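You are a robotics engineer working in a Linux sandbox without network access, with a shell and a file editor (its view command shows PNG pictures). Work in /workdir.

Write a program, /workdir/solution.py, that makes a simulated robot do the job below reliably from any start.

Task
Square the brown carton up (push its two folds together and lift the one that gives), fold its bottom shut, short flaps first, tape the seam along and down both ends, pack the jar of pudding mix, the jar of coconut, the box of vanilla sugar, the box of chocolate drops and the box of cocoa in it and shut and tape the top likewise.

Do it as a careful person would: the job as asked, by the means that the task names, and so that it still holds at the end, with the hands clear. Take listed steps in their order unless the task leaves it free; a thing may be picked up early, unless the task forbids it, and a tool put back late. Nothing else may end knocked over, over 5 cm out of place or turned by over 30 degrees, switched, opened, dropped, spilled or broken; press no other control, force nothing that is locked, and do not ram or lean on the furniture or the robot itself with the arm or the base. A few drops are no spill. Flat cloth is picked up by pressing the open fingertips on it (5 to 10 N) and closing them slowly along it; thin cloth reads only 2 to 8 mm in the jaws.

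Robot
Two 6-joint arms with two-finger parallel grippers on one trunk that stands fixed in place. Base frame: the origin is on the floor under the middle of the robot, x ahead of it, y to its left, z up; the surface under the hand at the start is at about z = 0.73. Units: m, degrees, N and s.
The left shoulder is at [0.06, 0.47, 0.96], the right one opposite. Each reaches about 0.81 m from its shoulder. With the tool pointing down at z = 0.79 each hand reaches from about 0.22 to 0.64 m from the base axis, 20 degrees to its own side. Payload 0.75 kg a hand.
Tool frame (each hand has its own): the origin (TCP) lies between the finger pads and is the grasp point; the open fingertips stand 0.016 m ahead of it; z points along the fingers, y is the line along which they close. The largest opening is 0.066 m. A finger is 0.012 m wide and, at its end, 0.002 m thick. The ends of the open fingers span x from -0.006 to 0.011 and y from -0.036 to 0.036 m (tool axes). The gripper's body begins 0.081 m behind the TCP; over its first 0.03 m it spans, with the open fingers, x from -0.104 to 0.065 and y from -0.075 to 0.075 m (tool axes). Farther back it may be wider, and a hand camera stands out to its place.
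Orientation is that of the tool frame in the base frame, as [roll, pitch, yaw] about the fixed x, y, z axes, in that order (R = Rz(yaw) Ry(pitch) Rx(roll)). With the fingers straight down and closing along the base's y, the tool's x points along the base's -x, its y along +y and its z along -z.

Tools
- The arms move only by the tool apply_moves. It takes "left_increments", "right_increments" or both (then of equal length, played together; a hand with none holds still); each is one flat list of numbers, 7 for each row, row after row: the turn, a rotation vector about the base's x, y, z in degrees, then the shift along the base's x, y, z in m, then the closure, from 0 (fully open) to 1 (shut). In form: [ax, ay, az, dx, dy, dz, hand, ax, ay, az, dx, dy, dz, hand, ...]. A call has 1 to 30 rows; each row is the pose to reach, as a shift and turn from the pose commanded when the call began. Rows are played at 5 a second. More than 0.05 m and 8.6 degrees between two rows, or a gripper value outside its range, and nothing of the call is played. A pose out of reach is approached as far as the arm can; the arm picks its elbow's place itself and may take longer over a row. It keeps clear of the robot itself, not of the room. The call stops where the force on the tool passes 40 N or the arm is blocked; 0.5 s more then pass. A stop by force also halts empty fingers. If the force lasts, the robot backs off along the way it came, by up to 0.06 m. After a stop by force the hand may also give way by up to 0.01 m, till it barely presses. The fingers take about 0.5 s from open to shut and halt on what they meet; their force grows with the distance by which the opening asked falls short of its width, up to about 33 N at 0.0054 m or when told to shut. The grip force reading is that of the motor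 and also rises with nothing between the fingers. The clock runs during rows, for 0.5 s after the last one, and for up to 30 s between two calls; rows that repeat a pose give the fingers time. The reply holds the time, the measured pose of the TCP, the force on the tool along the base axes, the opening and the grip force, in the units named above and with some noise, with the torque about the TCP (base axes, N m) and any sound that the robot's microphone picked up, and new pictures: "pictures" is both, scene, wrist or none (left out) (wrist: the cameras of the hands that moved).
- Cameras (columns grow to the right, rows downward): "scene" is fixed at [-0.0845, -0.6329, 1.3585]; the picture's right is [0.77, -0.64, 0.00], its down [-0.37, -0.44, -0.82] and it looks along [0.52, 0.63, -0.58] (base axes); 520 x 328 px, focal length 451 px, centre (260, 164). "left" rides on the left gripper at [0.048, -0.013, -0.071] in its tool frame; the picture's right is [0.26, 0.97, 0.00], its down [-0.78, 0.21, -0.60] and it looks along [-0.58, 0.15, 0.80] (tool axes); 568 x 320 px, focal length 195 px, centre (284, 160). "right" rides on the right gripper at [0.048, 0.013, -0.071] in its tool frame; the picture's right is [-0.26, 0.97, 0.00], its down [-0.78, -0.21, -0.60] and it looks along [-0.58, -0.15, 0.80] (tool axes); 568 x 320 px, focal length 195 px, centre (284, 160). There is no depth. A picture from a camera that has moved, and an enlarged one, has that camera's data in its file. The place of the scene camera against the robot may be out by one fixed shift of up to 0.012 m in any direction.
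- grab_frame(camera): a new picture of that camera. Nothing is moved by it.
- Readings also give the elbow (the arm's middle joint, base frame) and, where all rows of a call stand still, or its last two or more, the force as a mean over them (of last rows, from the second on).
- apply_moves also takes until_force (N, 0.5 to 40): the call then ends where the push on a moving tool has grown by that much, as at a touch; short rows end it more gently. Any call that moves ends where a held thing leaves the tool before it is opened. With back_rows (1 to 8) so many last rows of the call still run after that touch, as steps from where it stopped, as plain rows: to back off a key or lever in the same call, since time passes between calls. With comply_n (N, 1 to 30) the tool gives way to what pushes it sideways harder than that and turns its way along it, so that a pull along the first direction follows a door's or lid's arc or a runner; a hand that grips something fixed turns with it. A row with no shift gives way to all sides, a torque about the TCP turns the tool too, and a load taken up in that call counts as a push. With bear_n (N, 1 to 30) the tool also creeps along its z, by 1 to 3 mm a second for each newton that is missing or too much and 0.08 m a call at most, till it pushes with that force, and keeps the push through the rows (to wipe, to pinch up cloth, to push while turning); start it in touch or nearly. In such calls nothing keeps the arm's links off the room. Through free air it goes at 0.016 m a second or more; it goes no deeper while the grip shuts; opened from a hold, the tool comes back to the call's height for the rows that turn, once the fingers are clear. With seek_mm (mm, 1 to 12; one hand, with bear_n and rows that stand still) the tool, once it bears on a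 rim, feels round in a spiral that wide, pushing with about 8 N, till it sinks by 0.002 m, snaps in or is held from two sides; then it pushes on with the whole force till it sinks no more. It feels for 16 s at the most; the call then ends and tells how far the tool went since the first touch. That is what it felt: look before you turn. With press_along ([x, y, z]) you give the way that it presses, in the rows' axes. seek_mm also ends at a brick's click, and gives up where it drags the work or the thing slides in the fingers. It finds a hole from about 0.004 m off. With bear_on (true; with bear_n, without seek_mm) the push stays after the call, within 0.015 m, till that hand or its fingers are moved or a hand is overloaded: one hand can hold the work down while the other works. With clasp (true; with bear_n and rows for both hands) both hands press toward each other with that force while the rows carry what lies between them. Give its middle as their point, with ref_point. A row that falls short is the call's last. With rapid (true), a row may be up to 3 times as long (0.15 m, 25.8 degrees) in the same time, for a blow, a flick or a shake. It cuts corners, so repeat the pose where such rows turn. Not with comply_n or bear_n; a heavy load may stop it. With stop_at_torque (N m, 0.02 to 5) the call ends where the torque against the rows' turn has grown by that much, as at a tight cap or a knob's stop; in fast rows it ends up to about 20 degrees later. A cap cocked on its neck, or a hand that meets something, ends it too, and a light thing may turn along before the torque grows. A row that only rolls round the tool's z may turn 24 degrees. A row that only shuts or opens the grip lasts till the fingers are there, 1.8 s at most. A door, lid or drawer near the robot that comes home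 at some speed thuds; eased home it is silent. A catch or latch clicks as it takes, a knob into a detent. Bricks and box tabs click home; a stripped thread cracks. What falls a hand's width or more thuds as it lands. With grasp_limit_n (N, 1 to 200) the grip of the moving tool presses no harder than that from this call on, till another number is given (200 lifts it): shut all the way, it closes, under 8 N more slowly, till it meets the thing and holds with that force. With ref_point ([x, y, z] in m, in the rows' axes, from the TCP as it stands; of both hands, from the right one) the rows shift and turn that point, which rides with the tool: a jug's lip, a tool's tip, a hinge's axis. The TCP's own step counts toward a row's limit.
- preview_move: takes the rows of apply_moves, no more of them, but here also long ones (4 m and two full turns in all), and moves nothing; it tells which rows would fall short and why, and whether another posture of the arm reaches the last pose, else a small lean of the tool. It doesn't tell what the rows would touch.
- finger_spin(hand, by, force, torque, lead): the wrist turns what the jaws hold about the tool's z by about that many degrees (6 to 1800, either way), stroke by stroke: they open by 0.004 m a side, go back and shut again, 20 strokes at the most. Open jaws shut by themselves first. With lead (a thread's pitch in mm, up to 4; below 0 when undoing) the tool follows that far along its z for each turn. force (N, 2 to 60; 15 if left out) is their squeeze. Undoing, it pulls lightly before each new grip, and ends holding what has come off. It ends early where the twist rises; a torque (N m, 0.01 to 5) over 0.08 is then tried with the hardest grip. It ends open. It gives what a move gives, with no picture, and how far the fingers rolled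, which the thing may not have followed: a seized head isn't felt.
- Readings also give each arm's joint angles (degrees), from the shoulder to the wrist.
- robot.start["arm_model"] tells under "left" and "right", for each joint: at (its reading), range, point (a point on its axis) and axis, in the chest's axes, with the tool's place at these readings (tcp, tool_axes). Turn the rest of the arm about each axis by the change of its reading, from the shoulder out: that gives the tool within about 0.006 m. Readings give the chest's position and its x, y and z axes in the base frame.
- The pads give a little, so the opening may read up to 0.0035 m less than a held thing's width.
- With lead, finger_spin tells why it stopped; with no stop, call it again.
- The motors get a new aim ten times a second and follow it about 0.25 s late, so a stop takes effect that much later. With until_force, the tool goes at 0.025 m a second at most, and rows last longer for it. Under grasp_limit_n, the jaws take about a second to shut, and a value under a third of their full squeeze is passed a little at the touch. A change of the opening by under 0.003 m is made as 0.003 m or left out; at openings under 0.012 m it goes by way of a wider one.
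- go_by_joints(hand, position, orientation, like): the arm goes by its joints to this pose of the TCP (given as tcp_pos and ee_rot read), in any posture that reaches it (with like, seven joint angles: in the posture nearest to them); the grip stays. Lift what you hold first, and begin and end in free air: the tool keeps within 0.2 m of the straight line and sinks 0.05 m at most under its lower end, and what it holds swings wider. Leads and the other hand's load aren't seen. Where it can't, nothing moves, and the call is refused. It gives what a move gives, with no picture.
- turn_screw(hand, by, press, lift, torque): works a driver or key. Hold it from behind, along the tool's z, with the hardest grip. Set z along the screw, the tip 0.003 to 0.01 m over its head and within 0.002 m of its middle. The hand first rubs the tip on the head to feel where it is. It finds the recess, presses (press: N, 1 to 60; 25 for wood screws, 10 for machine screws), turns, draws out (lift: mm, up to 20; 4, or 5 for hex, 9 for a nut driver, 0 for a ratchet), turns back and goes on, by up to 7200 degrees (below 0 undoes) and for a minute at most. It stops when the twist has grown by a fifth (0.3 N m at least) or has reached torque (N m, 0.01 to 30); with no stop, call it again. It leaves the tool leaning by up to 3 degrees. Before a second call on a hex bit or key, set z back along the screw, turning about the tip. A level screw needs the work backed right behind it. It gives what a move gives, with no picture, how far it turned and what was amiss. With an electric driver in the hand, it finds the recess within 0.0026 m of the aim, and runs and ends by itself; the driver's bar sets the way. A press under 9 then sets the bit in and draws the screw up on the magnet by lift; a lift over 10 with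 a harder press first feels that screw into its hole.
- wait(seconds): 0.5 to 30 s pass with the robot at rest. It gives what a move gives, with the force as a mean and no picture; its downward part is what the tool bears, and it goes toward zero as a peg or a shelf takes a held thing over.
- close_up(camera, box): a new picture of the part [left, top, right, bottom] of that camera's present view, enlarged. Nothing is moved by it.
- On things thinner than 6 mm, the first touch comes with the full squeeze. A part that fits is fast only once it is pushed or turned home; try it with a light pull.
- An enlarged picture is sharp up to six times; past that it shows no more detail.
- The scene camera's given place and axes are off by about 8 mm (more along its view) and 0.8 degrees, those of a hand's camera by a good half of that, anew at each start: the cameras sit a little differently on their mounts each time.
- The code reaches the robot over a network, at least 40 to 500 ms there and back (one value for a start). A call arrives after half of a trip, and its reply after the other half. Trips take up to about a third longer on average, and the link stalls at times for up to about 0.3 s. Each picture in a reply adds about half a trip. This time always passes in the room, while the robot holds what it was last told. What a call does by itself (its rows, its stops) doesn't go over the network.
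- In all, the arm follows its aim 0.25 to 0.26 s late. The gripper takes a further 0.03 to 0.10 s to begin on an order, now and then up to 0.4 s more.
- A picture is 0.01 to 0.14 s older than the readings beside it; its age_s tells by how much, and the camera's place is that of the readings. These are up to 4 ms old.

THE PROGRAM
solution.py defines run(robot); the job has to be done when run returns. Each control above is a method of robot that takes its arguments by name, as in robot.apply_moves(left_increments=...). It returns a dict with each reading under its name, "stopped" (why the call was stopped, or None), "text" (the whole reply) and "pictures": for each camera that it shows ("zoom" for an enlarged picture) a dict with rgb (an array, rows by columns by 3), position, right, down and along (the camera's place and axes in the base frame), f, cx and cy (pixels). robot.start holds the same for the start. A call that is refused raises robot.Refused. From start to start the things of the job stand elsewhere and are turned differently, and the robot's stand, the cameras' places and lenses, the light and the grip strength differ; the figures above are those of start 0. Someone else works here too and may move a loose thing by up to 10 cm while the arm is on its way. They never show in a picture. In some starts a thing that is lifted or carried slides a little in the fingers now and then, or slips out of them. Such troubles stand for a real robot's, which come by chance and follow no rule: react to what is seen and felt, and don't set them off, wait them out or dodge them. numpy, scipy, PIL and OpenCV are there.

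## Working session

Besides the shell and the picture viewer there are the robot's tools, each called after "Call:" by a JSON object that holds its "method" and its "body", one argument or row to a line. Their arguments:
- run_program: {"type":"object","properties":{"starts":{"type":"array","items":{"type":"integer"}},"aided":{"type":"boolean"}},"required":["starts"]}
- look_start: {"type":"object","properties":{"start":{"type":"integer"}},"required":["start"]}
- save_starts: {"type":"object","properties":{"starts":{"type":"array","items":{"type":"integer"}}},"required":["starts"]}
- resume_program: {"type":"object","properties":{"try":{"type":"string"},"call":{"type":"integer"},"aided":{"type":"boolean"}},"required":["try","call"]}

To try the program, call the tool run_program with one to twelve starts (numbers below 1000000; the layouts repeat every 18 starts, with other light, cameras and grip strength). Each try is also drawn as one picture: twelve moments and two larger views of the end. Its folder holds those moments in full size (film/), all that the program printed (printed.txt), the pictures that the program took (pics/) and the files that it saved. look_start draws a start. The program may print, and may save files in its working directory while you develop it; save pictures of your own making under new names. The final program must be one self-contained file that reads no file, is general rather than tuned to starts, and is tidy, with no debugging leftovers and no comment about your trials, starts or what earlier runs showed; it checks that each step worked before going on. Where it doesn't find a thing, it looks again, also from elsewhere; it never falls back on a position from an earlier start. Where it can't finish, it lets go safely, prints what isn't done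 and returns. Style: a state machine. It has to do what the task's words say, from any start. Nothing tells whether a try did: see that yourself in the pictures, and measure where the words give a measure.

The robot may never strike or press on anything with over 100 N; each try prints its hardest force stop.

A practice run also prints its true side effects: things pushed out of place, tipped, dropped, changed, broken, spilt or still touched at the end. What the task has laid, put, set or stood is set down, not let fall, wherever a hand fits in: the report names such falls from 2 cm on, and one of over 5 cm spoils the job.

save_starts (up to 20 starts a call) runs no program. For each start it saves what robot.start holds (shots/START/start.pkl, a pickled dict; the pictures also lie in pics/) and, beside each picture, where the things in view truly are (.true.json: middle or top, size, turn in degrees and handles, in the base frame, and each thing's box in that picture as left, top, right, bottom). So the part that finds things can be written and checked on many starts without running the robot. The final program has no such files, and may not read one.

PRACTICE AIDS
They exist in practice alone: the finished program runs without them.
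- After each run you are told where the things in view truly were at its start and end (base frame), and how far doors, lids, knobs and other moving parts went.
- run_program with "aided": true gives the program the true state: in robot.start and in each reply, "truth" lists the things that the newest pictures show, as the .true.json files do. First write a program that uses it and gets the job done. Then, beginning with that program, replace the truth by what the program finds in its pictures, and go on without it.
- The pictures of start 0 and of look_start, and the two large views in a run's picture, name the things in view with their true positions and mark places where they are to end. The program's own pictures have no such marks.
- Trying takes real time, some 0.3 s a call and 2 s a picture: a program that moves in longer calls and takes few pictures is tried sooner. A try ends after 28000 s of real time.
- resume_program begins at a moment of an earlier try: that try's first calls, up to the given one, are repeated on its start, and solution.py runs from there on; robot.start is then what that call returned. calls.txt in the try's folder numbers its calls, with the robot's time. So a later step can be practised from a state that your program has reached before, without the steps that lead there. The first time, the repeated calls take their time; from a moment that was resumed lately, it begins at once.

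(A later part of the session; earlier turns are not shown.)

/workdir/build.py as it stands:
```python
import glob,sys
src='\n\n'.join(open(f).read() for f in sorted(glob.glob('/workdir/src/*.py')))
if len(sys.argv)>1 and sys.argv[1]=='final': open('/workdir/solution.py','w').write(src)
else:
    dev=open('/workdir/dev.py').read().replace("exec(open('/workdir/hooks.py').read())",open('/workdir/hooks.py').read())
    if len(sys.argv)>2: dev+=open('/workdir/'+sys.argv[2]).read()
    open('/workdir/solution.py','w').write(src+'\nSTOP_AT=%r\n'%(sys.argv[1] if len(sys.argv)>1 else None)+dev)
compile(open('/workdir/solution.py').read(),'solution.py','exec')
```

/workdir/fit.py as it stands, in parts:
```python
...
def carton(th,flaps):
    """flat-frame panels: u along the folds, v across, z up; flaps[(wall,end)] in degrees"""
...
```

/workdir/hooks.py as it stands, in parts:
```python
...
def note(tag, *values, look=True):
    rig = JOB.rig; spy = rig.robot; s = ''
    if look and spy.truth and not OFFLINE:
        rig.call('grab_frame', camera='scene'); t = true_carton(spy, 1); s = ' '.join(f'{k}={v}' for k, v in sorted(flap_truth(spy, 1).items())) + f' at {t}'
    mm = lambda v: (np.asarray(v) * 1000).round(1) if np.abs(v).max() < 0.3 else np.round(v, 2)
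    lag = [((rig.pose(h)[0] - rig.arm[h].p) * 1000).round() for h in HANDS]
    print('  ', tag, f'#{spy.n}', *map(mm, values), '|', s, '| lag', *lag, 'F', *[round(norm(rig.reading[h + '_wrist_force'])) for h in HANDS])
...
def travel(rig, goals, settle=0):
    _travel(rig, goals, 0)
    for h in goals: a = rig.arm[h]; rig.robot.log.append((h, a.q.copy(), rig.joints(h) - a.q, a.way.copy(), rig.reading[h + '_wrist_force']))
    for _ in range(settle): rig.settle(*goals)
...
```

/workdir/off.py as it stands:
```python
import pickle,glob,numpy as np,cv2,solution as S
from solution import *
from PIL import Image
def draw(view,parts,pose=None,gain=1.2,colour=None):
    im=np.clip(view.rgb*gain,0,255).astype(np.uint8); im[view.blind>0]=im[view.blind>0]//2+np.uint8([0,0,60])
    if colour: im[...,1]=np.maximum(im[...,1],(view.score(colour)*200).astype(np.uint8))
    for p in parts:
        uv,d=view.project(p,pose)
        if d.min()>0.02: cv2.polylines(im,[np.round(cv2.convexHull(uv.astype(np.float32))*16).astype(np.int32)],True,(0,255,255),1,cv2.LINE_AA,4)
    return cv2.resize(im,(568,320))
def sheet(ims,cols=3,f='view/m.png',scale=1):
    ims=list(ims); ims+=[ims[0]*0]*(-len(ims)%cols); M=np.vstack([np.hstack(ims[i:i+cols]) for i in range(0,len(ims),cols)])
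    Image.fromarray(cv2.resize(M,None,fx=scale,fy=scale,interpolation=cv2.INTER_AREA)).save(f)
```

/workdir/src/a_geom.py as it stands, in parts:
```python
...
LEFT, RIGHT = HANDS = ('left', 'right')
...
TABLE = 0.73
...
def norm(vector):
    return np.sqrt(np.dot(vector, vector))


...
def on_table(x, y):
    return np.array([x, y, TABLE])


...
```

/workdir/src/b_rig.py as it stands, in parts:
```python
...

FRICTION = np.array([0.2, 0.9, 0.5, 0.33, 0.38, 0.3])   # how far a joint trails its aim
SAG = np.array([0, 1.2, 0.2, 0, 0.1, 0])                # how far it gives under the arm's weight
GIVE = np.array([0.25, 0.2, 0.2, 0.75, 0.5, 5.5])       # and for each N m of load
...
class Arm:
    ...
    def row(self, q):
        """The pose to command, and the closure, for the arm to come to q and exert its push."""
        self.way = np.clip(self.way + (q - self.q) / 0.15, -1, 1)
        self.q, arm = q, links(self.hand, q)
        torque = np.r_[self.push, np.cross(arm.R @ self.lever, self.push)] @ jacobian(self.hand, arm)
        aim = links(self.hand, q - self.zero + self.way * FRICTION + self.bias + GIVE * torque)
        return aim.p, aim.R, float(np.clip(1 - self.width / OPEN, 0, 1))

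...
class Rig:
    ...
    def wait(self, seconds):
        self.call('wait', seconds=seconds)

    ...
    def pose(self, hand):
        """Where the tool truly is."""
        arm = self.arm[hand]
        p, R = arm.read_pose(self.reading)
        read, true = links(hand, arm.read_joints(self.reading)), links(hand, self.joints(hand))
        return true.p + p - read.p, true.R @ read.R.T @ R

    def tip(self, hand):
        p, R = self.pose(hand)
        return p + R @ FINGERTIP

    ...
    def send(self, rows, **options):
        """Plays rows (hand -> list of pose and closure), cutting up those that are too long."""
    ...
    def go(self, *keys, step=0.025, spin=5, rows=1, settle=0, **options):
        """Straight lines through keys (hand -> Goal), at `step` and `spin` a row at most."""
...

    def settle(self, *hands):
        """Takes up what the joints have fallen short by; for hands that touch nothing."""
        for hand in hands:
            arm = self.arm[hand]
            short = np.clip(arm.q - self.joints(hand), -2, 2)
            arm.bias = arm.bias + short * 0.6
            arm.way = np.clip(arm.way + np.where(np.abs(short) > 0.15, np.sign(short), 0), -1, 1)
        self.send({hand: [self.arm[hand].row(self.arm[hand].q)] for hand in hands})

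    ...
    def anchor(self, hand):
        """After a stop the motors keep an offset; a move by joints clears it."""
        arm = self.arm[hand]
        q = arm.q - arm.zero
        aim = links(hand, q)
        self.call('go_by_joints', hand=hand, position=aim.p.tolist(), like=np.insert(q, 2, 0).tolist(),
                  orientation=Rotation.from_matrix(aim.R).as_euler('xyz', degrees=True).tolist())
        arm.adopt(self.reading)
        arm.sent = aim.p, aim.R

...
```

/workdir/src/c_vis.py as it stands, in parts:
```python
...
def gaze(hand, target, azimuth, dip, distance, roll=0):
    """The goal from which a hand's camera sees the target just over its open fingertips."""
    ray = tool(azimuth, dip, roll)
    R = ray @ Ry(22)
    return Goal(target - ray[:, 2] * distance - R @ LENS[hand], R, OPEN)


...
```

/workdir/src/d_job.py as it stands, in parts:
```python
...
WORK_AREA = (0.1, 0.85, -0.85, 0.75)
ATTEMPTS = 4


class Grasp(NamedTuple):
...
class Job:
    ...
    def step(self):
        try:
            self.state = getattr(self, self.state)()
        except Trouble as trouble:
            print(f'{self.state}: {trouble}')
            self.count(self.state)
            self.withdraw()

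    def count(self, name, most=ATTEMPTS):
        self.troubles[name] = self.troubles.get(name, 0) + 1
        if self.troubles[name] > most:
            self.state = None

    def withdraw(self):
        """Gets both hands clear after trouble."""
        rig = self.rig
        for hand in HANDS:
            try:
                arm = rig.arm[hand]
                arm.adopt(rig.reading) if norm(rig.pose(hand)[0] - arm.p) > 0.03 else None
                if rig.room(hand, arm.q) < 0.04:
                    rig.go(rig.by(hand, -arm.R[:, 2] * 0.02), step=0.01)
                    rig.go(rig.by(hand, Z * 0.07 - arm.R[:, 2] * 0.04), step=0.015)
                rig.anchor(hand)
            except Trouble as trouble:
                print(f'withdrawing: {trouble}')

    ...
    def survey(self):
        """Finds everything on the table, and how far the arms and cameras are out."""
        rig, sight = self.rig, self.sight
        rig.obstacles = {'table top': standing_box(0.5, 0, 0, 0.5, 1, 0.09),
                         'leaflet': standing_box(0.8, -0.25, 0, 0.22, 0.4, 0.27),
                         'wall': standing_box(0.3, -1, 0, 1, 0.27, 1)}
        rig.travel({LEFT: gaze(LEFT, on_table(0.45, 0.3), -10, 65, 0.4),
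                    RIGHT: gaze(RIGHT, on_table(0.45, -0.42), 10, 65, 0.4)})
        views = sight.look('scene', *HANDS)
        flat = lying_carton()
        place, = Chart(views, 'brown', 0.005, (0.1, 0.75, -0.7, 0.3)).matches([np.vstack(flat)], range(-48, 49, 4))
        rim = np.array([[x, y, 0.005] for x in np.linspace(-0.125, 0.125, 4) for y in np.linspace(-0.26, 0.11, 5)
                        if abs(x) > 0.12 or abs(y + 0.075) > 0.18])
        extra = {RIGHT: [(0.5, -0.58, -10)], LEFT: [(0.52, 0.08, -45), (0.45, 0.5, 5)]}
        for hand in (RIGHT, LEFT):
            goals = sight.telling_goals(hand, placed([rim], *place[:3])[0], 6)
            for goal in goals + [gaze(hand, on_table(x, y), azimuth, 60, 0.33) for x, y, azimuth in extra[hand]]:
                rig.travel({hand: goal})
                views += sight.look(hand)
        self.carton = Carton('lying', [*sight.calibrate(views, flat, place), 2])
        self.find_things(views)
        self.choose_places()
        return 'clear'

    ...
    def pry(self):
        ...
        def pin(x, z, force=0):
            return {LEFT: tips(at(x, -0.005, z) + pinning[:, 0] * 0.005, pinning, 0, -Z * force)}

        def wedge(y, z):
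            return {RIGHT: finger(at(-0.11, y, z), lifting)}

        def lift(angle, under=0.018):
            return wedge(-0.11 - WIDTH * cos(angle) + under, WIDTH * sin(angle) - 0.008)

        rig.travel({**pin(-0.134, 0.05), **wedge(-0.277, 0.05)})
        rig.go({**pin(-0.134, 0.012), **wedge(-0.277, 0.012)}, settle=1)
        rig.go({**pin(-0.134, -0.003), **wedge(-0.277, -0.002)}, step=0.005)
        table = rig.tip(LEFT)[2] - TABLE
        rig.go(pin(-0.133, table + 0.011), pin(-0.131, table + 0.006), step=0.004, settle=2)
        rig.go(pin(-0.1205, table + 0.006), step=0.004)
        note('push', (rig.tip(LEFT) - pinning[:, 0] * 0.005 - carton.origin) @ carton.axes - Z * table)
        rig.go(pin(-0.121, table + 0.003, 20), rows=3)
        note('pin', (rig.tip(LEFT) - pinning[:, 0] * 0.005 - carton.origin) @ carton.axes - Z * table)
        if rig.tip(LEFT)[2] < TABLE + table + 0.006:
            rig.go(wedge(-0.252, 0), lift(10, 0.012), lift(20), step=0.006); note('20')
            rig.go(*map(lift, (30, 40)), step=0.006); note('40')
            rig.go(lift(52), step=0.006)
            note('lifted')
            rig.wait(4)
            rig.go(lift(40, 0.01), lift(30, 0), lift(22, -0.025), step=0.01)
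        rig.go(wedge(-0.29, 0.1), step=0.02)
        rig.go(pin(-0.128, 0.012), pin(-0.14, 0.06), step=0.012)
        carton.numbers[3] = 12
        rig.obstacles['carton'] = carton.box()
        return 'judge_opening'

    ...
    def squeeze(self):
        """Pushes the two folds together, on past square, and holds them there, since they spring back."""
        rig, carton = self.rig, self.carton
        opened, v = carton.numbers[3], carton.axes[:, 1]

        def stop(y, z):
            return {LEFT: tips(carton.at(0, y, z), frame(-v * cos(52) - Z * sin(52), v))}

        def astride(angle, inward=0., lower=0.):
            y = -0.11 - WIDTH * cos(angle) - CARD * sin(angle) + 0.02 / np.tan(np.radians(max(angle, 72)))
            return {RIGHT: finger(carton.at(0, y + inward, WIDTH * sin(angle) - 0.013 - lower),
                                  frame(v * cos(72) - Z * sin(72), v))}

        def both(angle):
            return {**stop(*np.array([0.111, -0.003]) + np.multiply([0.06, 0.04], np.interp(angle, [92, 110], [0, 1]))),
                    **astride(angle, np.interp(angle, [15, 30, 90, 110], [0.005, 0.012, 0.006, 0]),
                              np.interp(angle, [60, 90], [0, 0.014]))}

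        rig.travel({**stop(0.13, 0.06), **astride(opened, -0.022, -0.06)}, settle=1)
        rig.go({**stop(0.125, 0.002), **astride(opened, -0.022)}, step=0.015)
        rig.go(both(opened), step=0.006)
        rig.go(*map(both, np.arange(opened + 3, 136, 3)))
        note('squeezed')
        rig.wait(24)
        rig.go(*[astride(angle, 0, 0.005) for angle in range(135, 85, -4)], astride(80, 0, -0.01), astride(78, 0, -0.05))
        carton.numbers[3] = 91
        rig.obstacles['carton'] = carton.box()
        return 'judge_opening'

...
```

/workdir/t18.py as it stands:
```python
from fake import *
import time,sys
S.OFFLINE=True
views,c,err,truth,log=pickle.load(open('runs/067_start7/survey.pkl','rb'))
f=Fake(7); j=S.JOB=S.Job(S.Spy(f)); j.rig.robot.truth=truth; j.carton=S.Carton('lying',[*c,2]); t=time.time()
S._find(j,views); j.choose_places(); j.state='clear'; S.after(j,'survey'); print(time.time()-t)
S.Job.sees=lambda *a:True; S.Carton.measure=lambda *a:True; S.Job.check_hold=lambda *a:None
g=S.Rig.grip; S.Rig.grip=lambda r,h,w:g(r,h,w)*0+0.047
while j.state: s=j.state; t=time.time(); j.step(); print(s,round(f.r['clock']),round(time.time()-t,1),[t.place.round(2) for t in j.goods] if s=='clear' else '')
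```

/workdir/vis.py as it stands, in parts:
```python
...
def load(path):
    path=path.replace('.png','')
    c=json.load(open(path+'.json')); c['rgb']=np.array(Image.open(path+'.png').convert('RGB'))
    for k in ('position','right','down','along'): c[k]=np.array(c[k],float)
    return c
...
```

```bash
cd /workdir && cat > t25.py <<'E'
from off import *
import sys
for f in sys.argv[1:]:
    log=pickle.load(open(f,'rb'))
    log=log[-1] if len(log)==5 else log
    for h in HANDS:
        L=[l for l in log if l[0]==h]; e=np.array([l[2] for l in L]); w=np.array([l[3] for l in L]); out=[]
        for j in range(6):
            A=np.c_[w[:,j],np.ones(len(w))]; c=np.linalg.lstsq(A,e[:,j],rcond=None)[0]; out.append('%5.2f %5.2f ±%.2f'%(FRICTION[j]-c[0],SAG[j]+c[1],np.std(e[:,j]-A@c)))
        print(f[5:16],h[0],len(L),' | '.join(out))
E
python t25.py runs/06[789]*/survey.pkl
```

```text
067_start7/ l 9 -0.08 -0.16 ±0.25 |  0.69  0.04 ±0.71 |  0.17 -0.26 ±1.31 | -0.13  0.79 ±2.05 |  0.16  1.14 ±1.04 |  1.09 -0.90 ±1.87
067_start7/ r 8  0.17  0.02 ±0.18 |  0.88  0.20 ±0.24 |  0.63 -0.34 ±0.46 |  0.38  0.15 ±1.66 |  0.88  0.59 ±0.39 | -0.53 -0.15 ±1.61
068_start7/ l 9 -0.09 -0.25 ±0.26 |  0.79  0.17 ±0.61 |  0.05 -0.36 ±1.32 |  0.98  0.82 ±1.98 |  0.08  1.08 ±1.12 |  0.18 -1.01 ±1.95
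068_start7/ r 8  0.17 -0.03 ±0.21 |  0.89  0.24 ±0.23 |  0.61 -0.38 ±0.49 |  0.36  0.23 ±1.71 |  0.81  0.69 ±0.48 | -0.35 -0.28 ±1.67
069_start7/ l 10  0.27  0.08 ±0.26 |  0.87  1.27 ±0.36 |  0.47  0.01 ±0.61 |  0.17 -0.09 ±0.48 |  0.38  0.14 ±0.35 |  0.19 -0.01 ±0.50
069_start7/ r 9  0.27  0.03 ±0.08 |  0.81  0.79 ±0.39 |  0.24  0.15 ±0.37 |  0.46  0.07 ±0.27 |  0.27  0.08 ±0.22 |  0.11  0.06 ±0.26
```

```bash
cd /workdir && python - <<'E'
s=open('src/d_job.py').read()
s=s.replace("""        rig.travel({LEFT: gaze(LEFT, on_table(0.45, 0.3), -10, 65, 0.4),""","""        for hand in HANDS:
            rig.anchor(hand)
        rig.travel({LEFT: gaze(LEFT, on_table(0.45, 0.3), -10, 65, 0.4),""")
s=s.replace("""        rig.go(pin(-0.133, table + 0.011), pin(-0.131, table + 0.006), step=0.004, settle=2)
        rig.go(pin(-0.1205, table + 0.006), step=0.004)""","""        rig.go(pin(-0.133, table + 0.011), pin(-0.13, table + 0.006), step=0.004, settle=3)
        note('over', (rig.tip(LEFT) - pinning[:, 0] * 0.005 - carton.origin) @ carton.axes - Z * table, look=False)
        rig.go(pin(-0.1205, table + 0.006), step=0.004)""")
s=s.replace("""            rig.go(wedge(-0.252, 0), lift(10, 0.012), lift(20), step=0.006); note('20')
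            rig.go(*map(lift, (30, 40)), step=0.006); note('40')
            rig.go(lift(52), step=0.006)
""","""            rig.go(wedge(-0.252, 0), lift(10, 0.012), lift(20), lift(30), lift(40), lift(47, 0.014), step=0.006)
""")
s=s.replace("""        rig.go(*map(both, np.arange(opened + 3, 136, 3)))
        note('squeezed')
        rig.wait(24)
        rig.go(*[astride(angle, 0, 0.005) for angle in range(135, 85, -4)]""","""        rig.go(*map(both, np.arange(opened + 3, 126, 3)))
        for angle in range(126, 140, 2):
            note('bend', angle, (rig.tip(RIGHT)[2] - TABLE))
            if rig.tip(RIGHT)[2] < TABLE + 0.106 or norm(rig.reading['right_wrist_force']) > 32:
                break
            rig.go(both(angle))
        rig.wait(24)
        rig.go(*[astride(angle, 0, 0.005) for angle in range(131, 85, -4)]""")
s=s.replace("""            self.count(self.state)
            self.withdraw()
""","""            state, self.state = self.state, AFTER_TROUBLE.get(self.state, self.state)
            self.count(state)
            self.withdraw()
""")
s=s.replace("ATTEMPTS = 4\n","ATTEMPTS = 4\nAFTER_TROUBLE = {'pry': 'judge_opening', 'squeeze': 'judge_opening'}\n")
open('src/d_job.py','w').write(s)
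s=open('src/b_rig.py').read()
s=s.replace("[0.2, 0.9, 0.5, 0.33, 0.38, 0.3]","[0.25, 0.85, 0.45, 0.33, 0.35, 0.25]").replace("[0, 1.2, 0.2, 0, 0.1, 0]","[0, 1.1, 0.1, 0, 0.1, 0]")
s=s.replace('''    def settle(self, *hands):
        """Takes up what the joints have fallen short by; for hands that touch nothing."""
        for hand in hands:
''','''    def settle(self, *hands):
        """Takes up what the joints have fallen short by; for hands that touch nothing."""
        hands = [hand for hand in hands if norm(self.pose(hand)[0] - self.arm[hand].p) > 0.0012]
        for hand in hands:
''').replace("        self.send({hand: [self.arm[hand].row(self.arm[hand].q)] for hand in hands})","        if hands:\n            self.send({hand: [self.arm[hand].row(self.arm[hand].q)] for hand in hands})")
s=s.replace('"""After a stop the motors keep an offset; a move by joints clears it."""','"""At the start and after a stop the motors\' aim is not the measured pose; this ties the two."""')
open('src/b_rig.py','w').write(s)
s=open('hooks.py').read()
s+='''
_save = save
def save(job):
    _save(job); pickle.dump(job.rig.robot.log, open('travel.pkl', 'wb'))
'''
open('hooks.py','w').write(s)
E
python build.py && python t18.py | tail -3 | cut -c1-150
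```

```text
   hanging #142 |  | lag [-1.  2.  8.] [-4.  1. -0.] F 2 1
stand 292 0.2 
fold_shorts 297 0.0 
```

Call:
{"method": "run_program", "body": {
  "starts": [3,10,13,9],
  "aided": true
}}

```text
start 3: the program ran to its end; ended at 418 s after 215 calls; force stops 0; side effects: none; picture: runs/072_start3/film.png
truly, at the start (base frame, m): brown carton middle [0.294, -0.153, 0.732], turned -88.0 degrees; jar of pudding mix middle [0.489, 0.02, 0.763], turned -91.0 degrees; brown carton inside top [0.25, -0.155, 0.808], turned -88.0 degrees; jar of coconut middle [0.369, 0.117, 0.763], turned -114.0 degrees; box of vanilla sugar middle [0.352, 0.02, 0.748], turned -91.0 degrees; box of chocolate drops middle [0.548, 0.14, 0.749], turned 109.0 degrees; box of cocoa middle [0.339, 0.208, 0.761], turned -154.0 degrees; brown carton back top flap middle [0.389, -0.299, 0.741], turned to 0.0 degrees (shut 90.0, open 0.0); brown carton back wall middle [0.3, -0.303, 0.741], turned to 178.0 degrees (shut 90.0, open 0.0); brown carton front top flap middle [0.383, -0.149, 0.732], turned to 0.0 degrees (shut 90.0, open 0.0); brown carton left top flap middle [0.378, -0.114, 0.738], turned to 0.0 degrees (shut 90.0, open 0.0); brown carton left wall middle [0.293, -0.118, 0.738], turned to 2.0 degrees (shut 90.0, open 0.0); brown carton back bottom flap middle [0.212, -0.306, 0.741], turned to 0.0 degrees (shut 90.0, open 0.0); carton leaflet middle [0.637, -0.24, 0.863], turned -91.0 degrees; brown carton front bottom flap middle [0.205, -0.157, 0.732], turned to 0.0 degrees (shut 90.0, open 0.0); brown carton left bottom flap middle [0.208, -0.121, 0.738], turned to 0.0 degrees (shut 90.0, open 0.0)
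truly, at the end (base frame, m): brown carton middle [0.404, -0.155, 0.732], turned -88.0 degrees; jar of pudding mix middle [0.456, 0.546, 0.763], turned -34.0 degrees; jar of coconut middle [0.476, 0.427, 0.763], turned -72.0 degrees; box of vanilla sugar middle [0.319, 0.308, 0.748], turned -66.0 degrees; box of chocolate drops middle [0.556, 0.352, 0.749], turned 129.0 degrees; box of cocoa middle [0.439, 0.308, 0.761], turned -135.0 degrees; brown carton back bottom flap middle [0.315, -0.152, 0.885], turned to 0.5 degrees (shut 90.0, open 0.0); brown carton right bottom flap middle [0.323, -0.266, 0.808], turned to 0.4 degrees (shut 90.0, open 0.0); brown carton back wall middle [0.403, -0.149, 0.885], turned to 87.5 degrees (shut 90.0, open 0.0); brown carton left bottom flap middle [0.315, -0.043, 0.809], turned to -0.8 degrees (shut 90.0, open 0.0); brown carton front bottom flap middle [0.315, -0.158, 0.732], turned to 0.1 degrees (shut 90.0, open 0.0); brown carton back top flap middle [0.492, -0.146, 0.885], turned to 0.0 degrees (shut 90.0, open 0.0); brown carton left wall middle [0.4, -0.04, 0.809], turned to 92.5 degrees (shut 90.0, open 0.0); brown carton right top flap middle [0.492, -0.26, 0.808], turned to 0.8 degrees (shut 90.0, open 0.0); brown carton left top flap middle [0.485, -0.037, 0.809], turned to -0.6 degrees (shut 90.0, open 0.0); brown carton front top flap middle [0.492, -0.152, 0.732], turned to 1.1 degrees (shut 90.0, open 0.0)
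truly, parts that move: brown carton back top flap turns from 90 (shut) to 0 (open) degrees: 0 at the start, 0 to 0 on the way, 0 at the end; brown carton back wall turns from 90 (shut) to 0 (open) degrees: 178 at the start, 45 to 178 on the way, 87.5 at the end; brown carton front top flap turns from 90 (shut) to 0 (open) degrees: 0 at the start, 0 to 1.7 on the way, 1.1 at the end; brown carton left top flap turns from 90 (shut) to 0 (open) degrees: 0 at the start, -0.6 to 0 on the way, -0.6 at the end; brown carton left wall turns from 90 (shut) to 0 (open) degrees: 2 at the start, 2 to 135 on the way, 92.5 at the end; brown carton back bottom flap turns from 90 (shut) to 0 (open) degrees: 0 at the start, -3 to 0.5 on the way, 0.5 at the end; brown carton front bottom flap turns from 90 (shut) to 0 (open) degrees: 0 at the start, -4.4 to 0.1 on the way, 0.1 at the end; brown carton left bottom flap turns from 90 (shut) to 0 (open) degrees: 0 at the start, -7.7 to 0.2 on the way, -0.8 at the end

start 10: the program ran to its end; ended at 412 s after 260 calls; force stops 0; side effects: none; picture: runs/072_start10/film.png
truly, at the start (base frame, m): brown carton middle [0.32, -0.133, 0.732], turned -74.0 degrees; jar of pudding mix middle [0.298, 0.097, 0.763], turned -29.0 degrees; brown carton inside top [0.277, -0.145, 0.808], turned -74.0 degrees; jar of coconut middle [0.477, 0.241, 0.763], turned 162.0 degrees; box of vanilla sugar middle [0.518, 0.142, 0.748], turned 174.0 degrees; box of chocolate drops middle [0.368, 0.21, 0.749], turned 81.0 degrees; box of cocoa middle [0.458, 0.059, 0.761], turned 12.0 degrees; brown carton left wall middle [0.31, -0.1, 0.738], turned to 2.0 degrees (shut 90.0, open 0.0); brown carton left top flap middle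 [0.392, -0.077, 0.738], turned to 0.0 degrees (shut 90.0, open 0.0); brown carton left bottom flap middle [0.228, -0.122, 0.738], turned to 0.0 degrees (shut 90.0, open 0.0); brown carton front top flap middle [0.405, -0.11, 0.732], turned to 0.0 degrees (shut 90.0, open 0.0); brown carton front bottom flap middle [0.234, -0.157, 0.732], turned to 0.0 degrees (shut 90.0, open 0.0); brown carton back wall middle [0.36, -0.278, 0.741], turned to 178.0 degrees (shut 90.0, open 0.0); brown carton back top flap middle [0.445, -0.254, 0.741], turned to 0.0 degrees (shut 90.0, open 0.0); brown carton back bottom flap middle [0.274, -0.302, 0.741], turned to 0.0 degrees (shut 90.0, open 0.0); red tape gun middle [0.426, -0.463, 0.759], turned 10.0 degrees
truly, at the end (base frame, m): jar of pudding mix middle [0.359, 0.339, 0.763], turned 5.0 degrees; brown carton inside top [0.38, -0.064, 0.808], turned -90.0 degrees; jar of coconut middle [0.48, 0.496, 0.763], turned -165.0 degrees; box of vanilla sugar middle [0.582, 0.395, 0.748], turned -158.0 degrees; box of chocolate drops middle [0.48, 0.355, 0.749], turned 106.0 degrees; box of cocoa middle [0.466, 0.618, 0.761], turned 80.0 degrees; brown carton left bottom flap middle [0.339, -0.028, 0.738], turned to 0.0 degrees (shut 90.0, open 0.0); brown carton front bottom flap middle [0.335, -0.064, 0.732], turned to 0.1 degrees (shut 90.0, open 0.0); brown carton right bottom flap middle [0.339, -0.249, 0.734], turned to -0.0 degrees (shut 90.0, open 0.0); brown carton left wall middle [0.424, -0.029, 0.738], turned to 2.0 degrees (shut 90.0, open 0.0); red tape gun middle [0.426, -0.463, 0.759], turned 10.0 degrees; brown carton back bottom flap middle [0.335, -0.213, 0.741], turned to 0.0 degrees (shut 90.0, open 0.0);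 brown carton right wall middle [0.424, -0.249, 0.734], turned to 2.0 degrees (shut 90.0, open 0.0); brown carton back wall middle [0.424, -0.214, 0.741], turned to 178.0 degrees (shut 90.0, open 0.0); brown carton left top flap middle [0.509, -0.029, 0.738], turned to 0.0 degrees (shut 90.0, open 0.0); brown carton front top flap middle [0.513, -0.064, 0.732], turned to 0.1 degrees (shut 90.0, open 0.0)
truly, parts that move: brown carton left wall turns from 90 (shut) to 0 (open) degrees: 2 at the start, 2 to 2 on the way, 2 at the end; brown carton left top flap turns from 90 (shut) to 0 (open) degrees: 0 at the start, 0 to 0 on the way, 0 at the end; brown carton left bottom flap turns from 90 (shut) to 0 (open) degrees: 0 at the start, 0 to 0 on the way, 0 at the end; brown carton front top flap turns from 90 (shut) to 0 (open) degrees: 0 at the start, 0 to 0.1 on the way, 0.1 at the end; brown carton front bottom flap turns from 90 (shut) to 0 (open) degrees: 0 at the start, 0 to 0.1 on the way, 0.1 at the end; brown carton back wall turns from 90 (shut) to 0 (open) degrees: 178 at the start, 178 to 178 on the way, 178 at the end; brown carton back top flap turns from 90 (shut) to 0 (open) degrees: 0 at the start, 0 to 0 on the way, 0 at the end; brown carton back bottom flap turns from 90 (shut) to 0 (open) degrees: 0 at the start, 0 to 0 on the way, 0 at the end

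start 13: the program ran to its end; ended at 429 s after 258 calls; force stops 0; side effects: carton back bottom is still touched; picture: runs/072_start13/film.png
truly, at the start (base frame, m): brown carton middle [0.357, -0.221, 0.732], turned -65.0 degrees; jar of pudding mix middle [0.447, 0.21, 0.763], turned 8.0 degrees; brown carton inside top [0.316, -0.24, 0.808], turned -65.0 degrees; jar of coconut middle [0.365, 0.203, 0.763], turned 172.0 degrees; box of vanilla sugar middle [0.324, -0.023, 0.748], turned 168.0 degrees; box of chocolate drops middle [0.446, 0.015, 0.749], turned 99.0 degrees; box of cocoa middle [0.564, 0.204, 0.761], turned -123.0 degrees; brown carton left wall middle [0.342, -0.189, 0.738], turned to 2.0 degrees (shut 90.0, open 0.0); brown carton left bottom flap middle [0.265, -0.225, 0.738], turned to 0.0 degrees (shut 90.0, open 0.0); brown carton front bottom flap middle [0.276, -0.259, 0.732], turned to 0.0 degrees (shut 90.0, open 0.0); brown carton left top flap middle [0.419, -0.154, 0.738], turned to 0.0 degrees (shut 90.0, open 0.0); brown carton back wall middle [0.42, -0.357, 0.741], turned to 178.0 degrees (shut 90.0, open 0.0); brown carton back bottom flap middle [0.339, -0.395, 0.741], turned to 0.0 degrees (shut 90.0, open 0.0); brown carton front top flap middle [0.437, -0.184, 0.732], turned to 0.0 degrees (shut 90.0, open 0.0); brown carton back top flap middle [0.501, -0.32, 0.741], turned to 0.0 degrees (shut 90.0, open 0.0)
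truly, at the end (base frame, m): brown carton middle [0.339, -0.231, 0.796], turned -91.0 degrees; jar of pudding mix middle [0.324, 0.302, 0.763], turned 10.0 degrees; jar of coconut middle [0.442, 0.343, 0.763], turned -166.0 degrees; box of cocoa middle [0.564, 0.401, 0.761], turned -103.0 degrees; brown carton back bottom flap middle [0.255, -0.244, 0.952], turned to 1.3 degrees (shut 90.0, open 0.0); brown carton back wall middle [0.344, -0.247, 0.949], turned to 96.3 degrees (shut 90.0, open 0.0); brown carton left bottom flap middle [0.259, -0.124, 0.876], turned to -0.8 degrees (shut 90.0, open 0.0); brown carton left wall middle [0.344, -0.127, 0.872], turned to 83.7 degrees (shut 90.0, open 0.0); brown carton front bottom flap middle [0.25, -0.229, 0.8], turned to 0.8 degrees (shut 90.0, open 0.0); brown carton back top flap middle [0.433, -0.249, 0.946], turned to 0.2 degrees (shut 90.0, open 0.0); brown carton left top flap middle [0.429, -0.129, 0.869], turned to -0.3 degrees (shut 90.0, open 0.0); brown carton front top flap middle [0.428, -0.234, 0.794], turned to 1.3 degrees (shut 90.0, open 0.0)
truly, parts that move: brown carton left wall turns from 90 (shut) to 0 (open) degrees: 2 at the start, 2 to 135 on the way, 83.7 at the end; brown carton left bottom flap turns from 90 (shut) to 0 (open) degrees: 0 at the start, -10.5 to 0.2 on the way, -0.8 at the end; brown carton front bottom flap turns from 90 (shut) to 0 (open) degrees: 0 at the start, -3.3 to 0.8 on the way, 0.8 at the end; brown carton left top flap turns from 90 (shut) to 0 (open) degrees: 0 at the start, -0.4 to 0 on the way, -0.3 at the end; brown carton back wall turns from 90 (shut) to 0 (open) degrees: 178 at the start, 45 to 178 on the way, 96.3 at the end; brown carton back bottom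 flap turns from 90 (shut) to 0 (open) degrees: 0 at the start, -3.5 to 1.6 on the way, 1.3 at the end; brown carton front top flap turns from 90 (shut) to 0 (open) degrees: 0 at the start, 0 to 1.4 on the way, 1.3 at the end; brown carton back top flap turns from 90 (shut) to 0 (open) degrees: 0 at the start, 0 to 0.2 on the way, 0.2 at the end

start 9: the program ran to its end; ended at 446 s after 266 calls; force stops 1, the hardest at 40 N; side effects: none; picture: runs/072_start9/film.png
truly, at the start (base frame, m): jar of pudding mix middle [0.441, 0.078, 0.763], turned 50.0 degrees; brown carton inside top [0.444, -0.107, 0.808], turned -103.0 degrees; jar of coconut middle [0.34, 0.119, 0.763], turned -102.0 degrees; box of vanilla sugar middle [0.616, 0.265, 0.748], turned -158.0 degrees; box of chocolate drops middle [0.614, 0.135, 0.749], turned -172.0 degrees; box of cocoa middle [0.508, 0.234, 0.761], turned 6.0 degrees; brown carton front bottom flap middle [0.401, -0.096, 0.732], turned to 0.0 degrees (shut 90.0, open 0.0); brown carton left bottom flap middle [0.413, -0.063, 0.738], turned to 0.0 degrees (shut 90.0, open 0.0); brown carton back bottom flap middle [0.366, -0.242, 0.741], turned to 0.0 degrees (shut 90.0, open 0.0); brown carton left wall middle [0.496, -0.083, 0.738], turned to 2.0 degrees (shut 90.0, open 0.0); brown carton back wall middle [0.453, -0.263, 0.741], turned to 178.0 degrees (shut 90.0, open 0.0); brown carton left top flap middle [0.578, -0.103, 0.738], turned to 0.0 degrees (shut 90.0, open 0.0)
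truly, at the end (base frame, m): brown carton middle [0.446, -0.117, 0.732], turned -95.0 degrees; jar of pudding mix middle [0.483, 0.545, 0.763], turned 106.0 degrees; brown carton inside top [0.402, -0.113, 0.808], turned -95.0 degrees; jar of coconut middle [0.425, 0.301, 0.763], turned -76.0 degrees; box of vanilla sugar middle [0.301, 0.32, 0.748], turned -170.0 degrees; box of chocolate drops middle [0.344, 0.44, 0.749], turned -152.0 degrees; box of cocoa middle [0.463, 0.424, 0.761], turned 26.0 degrees; brown carton back bottom flap middle [0.358, -0.103, 0.885], turned to 0.7 degrees (shut 90.0, open 0.0); brown carton right bottom flap middle [0.352, -0.218, 0.808], turned to 0.2 degrees (shut 90.0, open 0.0); brown carton back wall middle [0.447, -0.11, 0.885], turned to 87.5 degrees (shut 90.0, open 0.0); brown carton left bottom flap middle [0.371, 0.005, 0.809], turned to -0.5 degrees (shut 90.0, open 0.0); brown carton front bottom flap middle [0.357, -0.11, 0.732], turned to 0.1 degrees (shut 90.0, open 0.0); brown carton right wall middle [0.437, -0.225, 0.809], turned to 92.5 degrees (shut 90.0, open 0.0); brown carton left wall middle [0.456, -0.002, 0.809], turned to 92.5 degrees (shut 90.0, open 0.0); brown carton back top flap middle [0.535, -0.118, 0.885], turned to 0.0 degrees (shut 90.0, open 0.0); brown carton right top flap middle [0.522, -0.232, 0.808], turned to 0.8 degrees (shut 90.0, open 0.0)
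truly, parts that move: brown carton front bottom flap turns from 90 (shut) to 0 (open) degrees: 0 at the start, -4.8 to 0.1 on the way, 0.1 at the end; brown carton left bottom flap turns from 90 (shut) to 0 (open) degrees: 0 at the start, -8.9 to 0.2 on the way, -0.5 at the end; brown carton back bottom flap turns from 90 (shut) to 0 (open) degrees: 0 at the start, -3.4 to 0.8 on the way, 0.7 at the end; brown carton left wall turns from 90 (shut) to 0 (open) degrees: 2 at the start, 2 to 135 on the way, 92.5 at the end; brown carton back wall turns from 90 (shut) to 0 (open) degrees: 178 at the start, 45 to 178 on the way, 87.5 at the end; brown carton left top flap turns from 90 (shut) to 0 (open) degrees: 0 at the start, -0.6 to 0 on the way, -0.5 at the end; brown carton front top flap turns from 90 (shut) to 0 (open) degrees: 0 at the start, 0 to 2 on the way, 1.3 at the end; brown carton back top flap turns from 90 (shut) to 0 (open) degrees: 0 at the start, 0 to 0 on the way, 0 at the end
```

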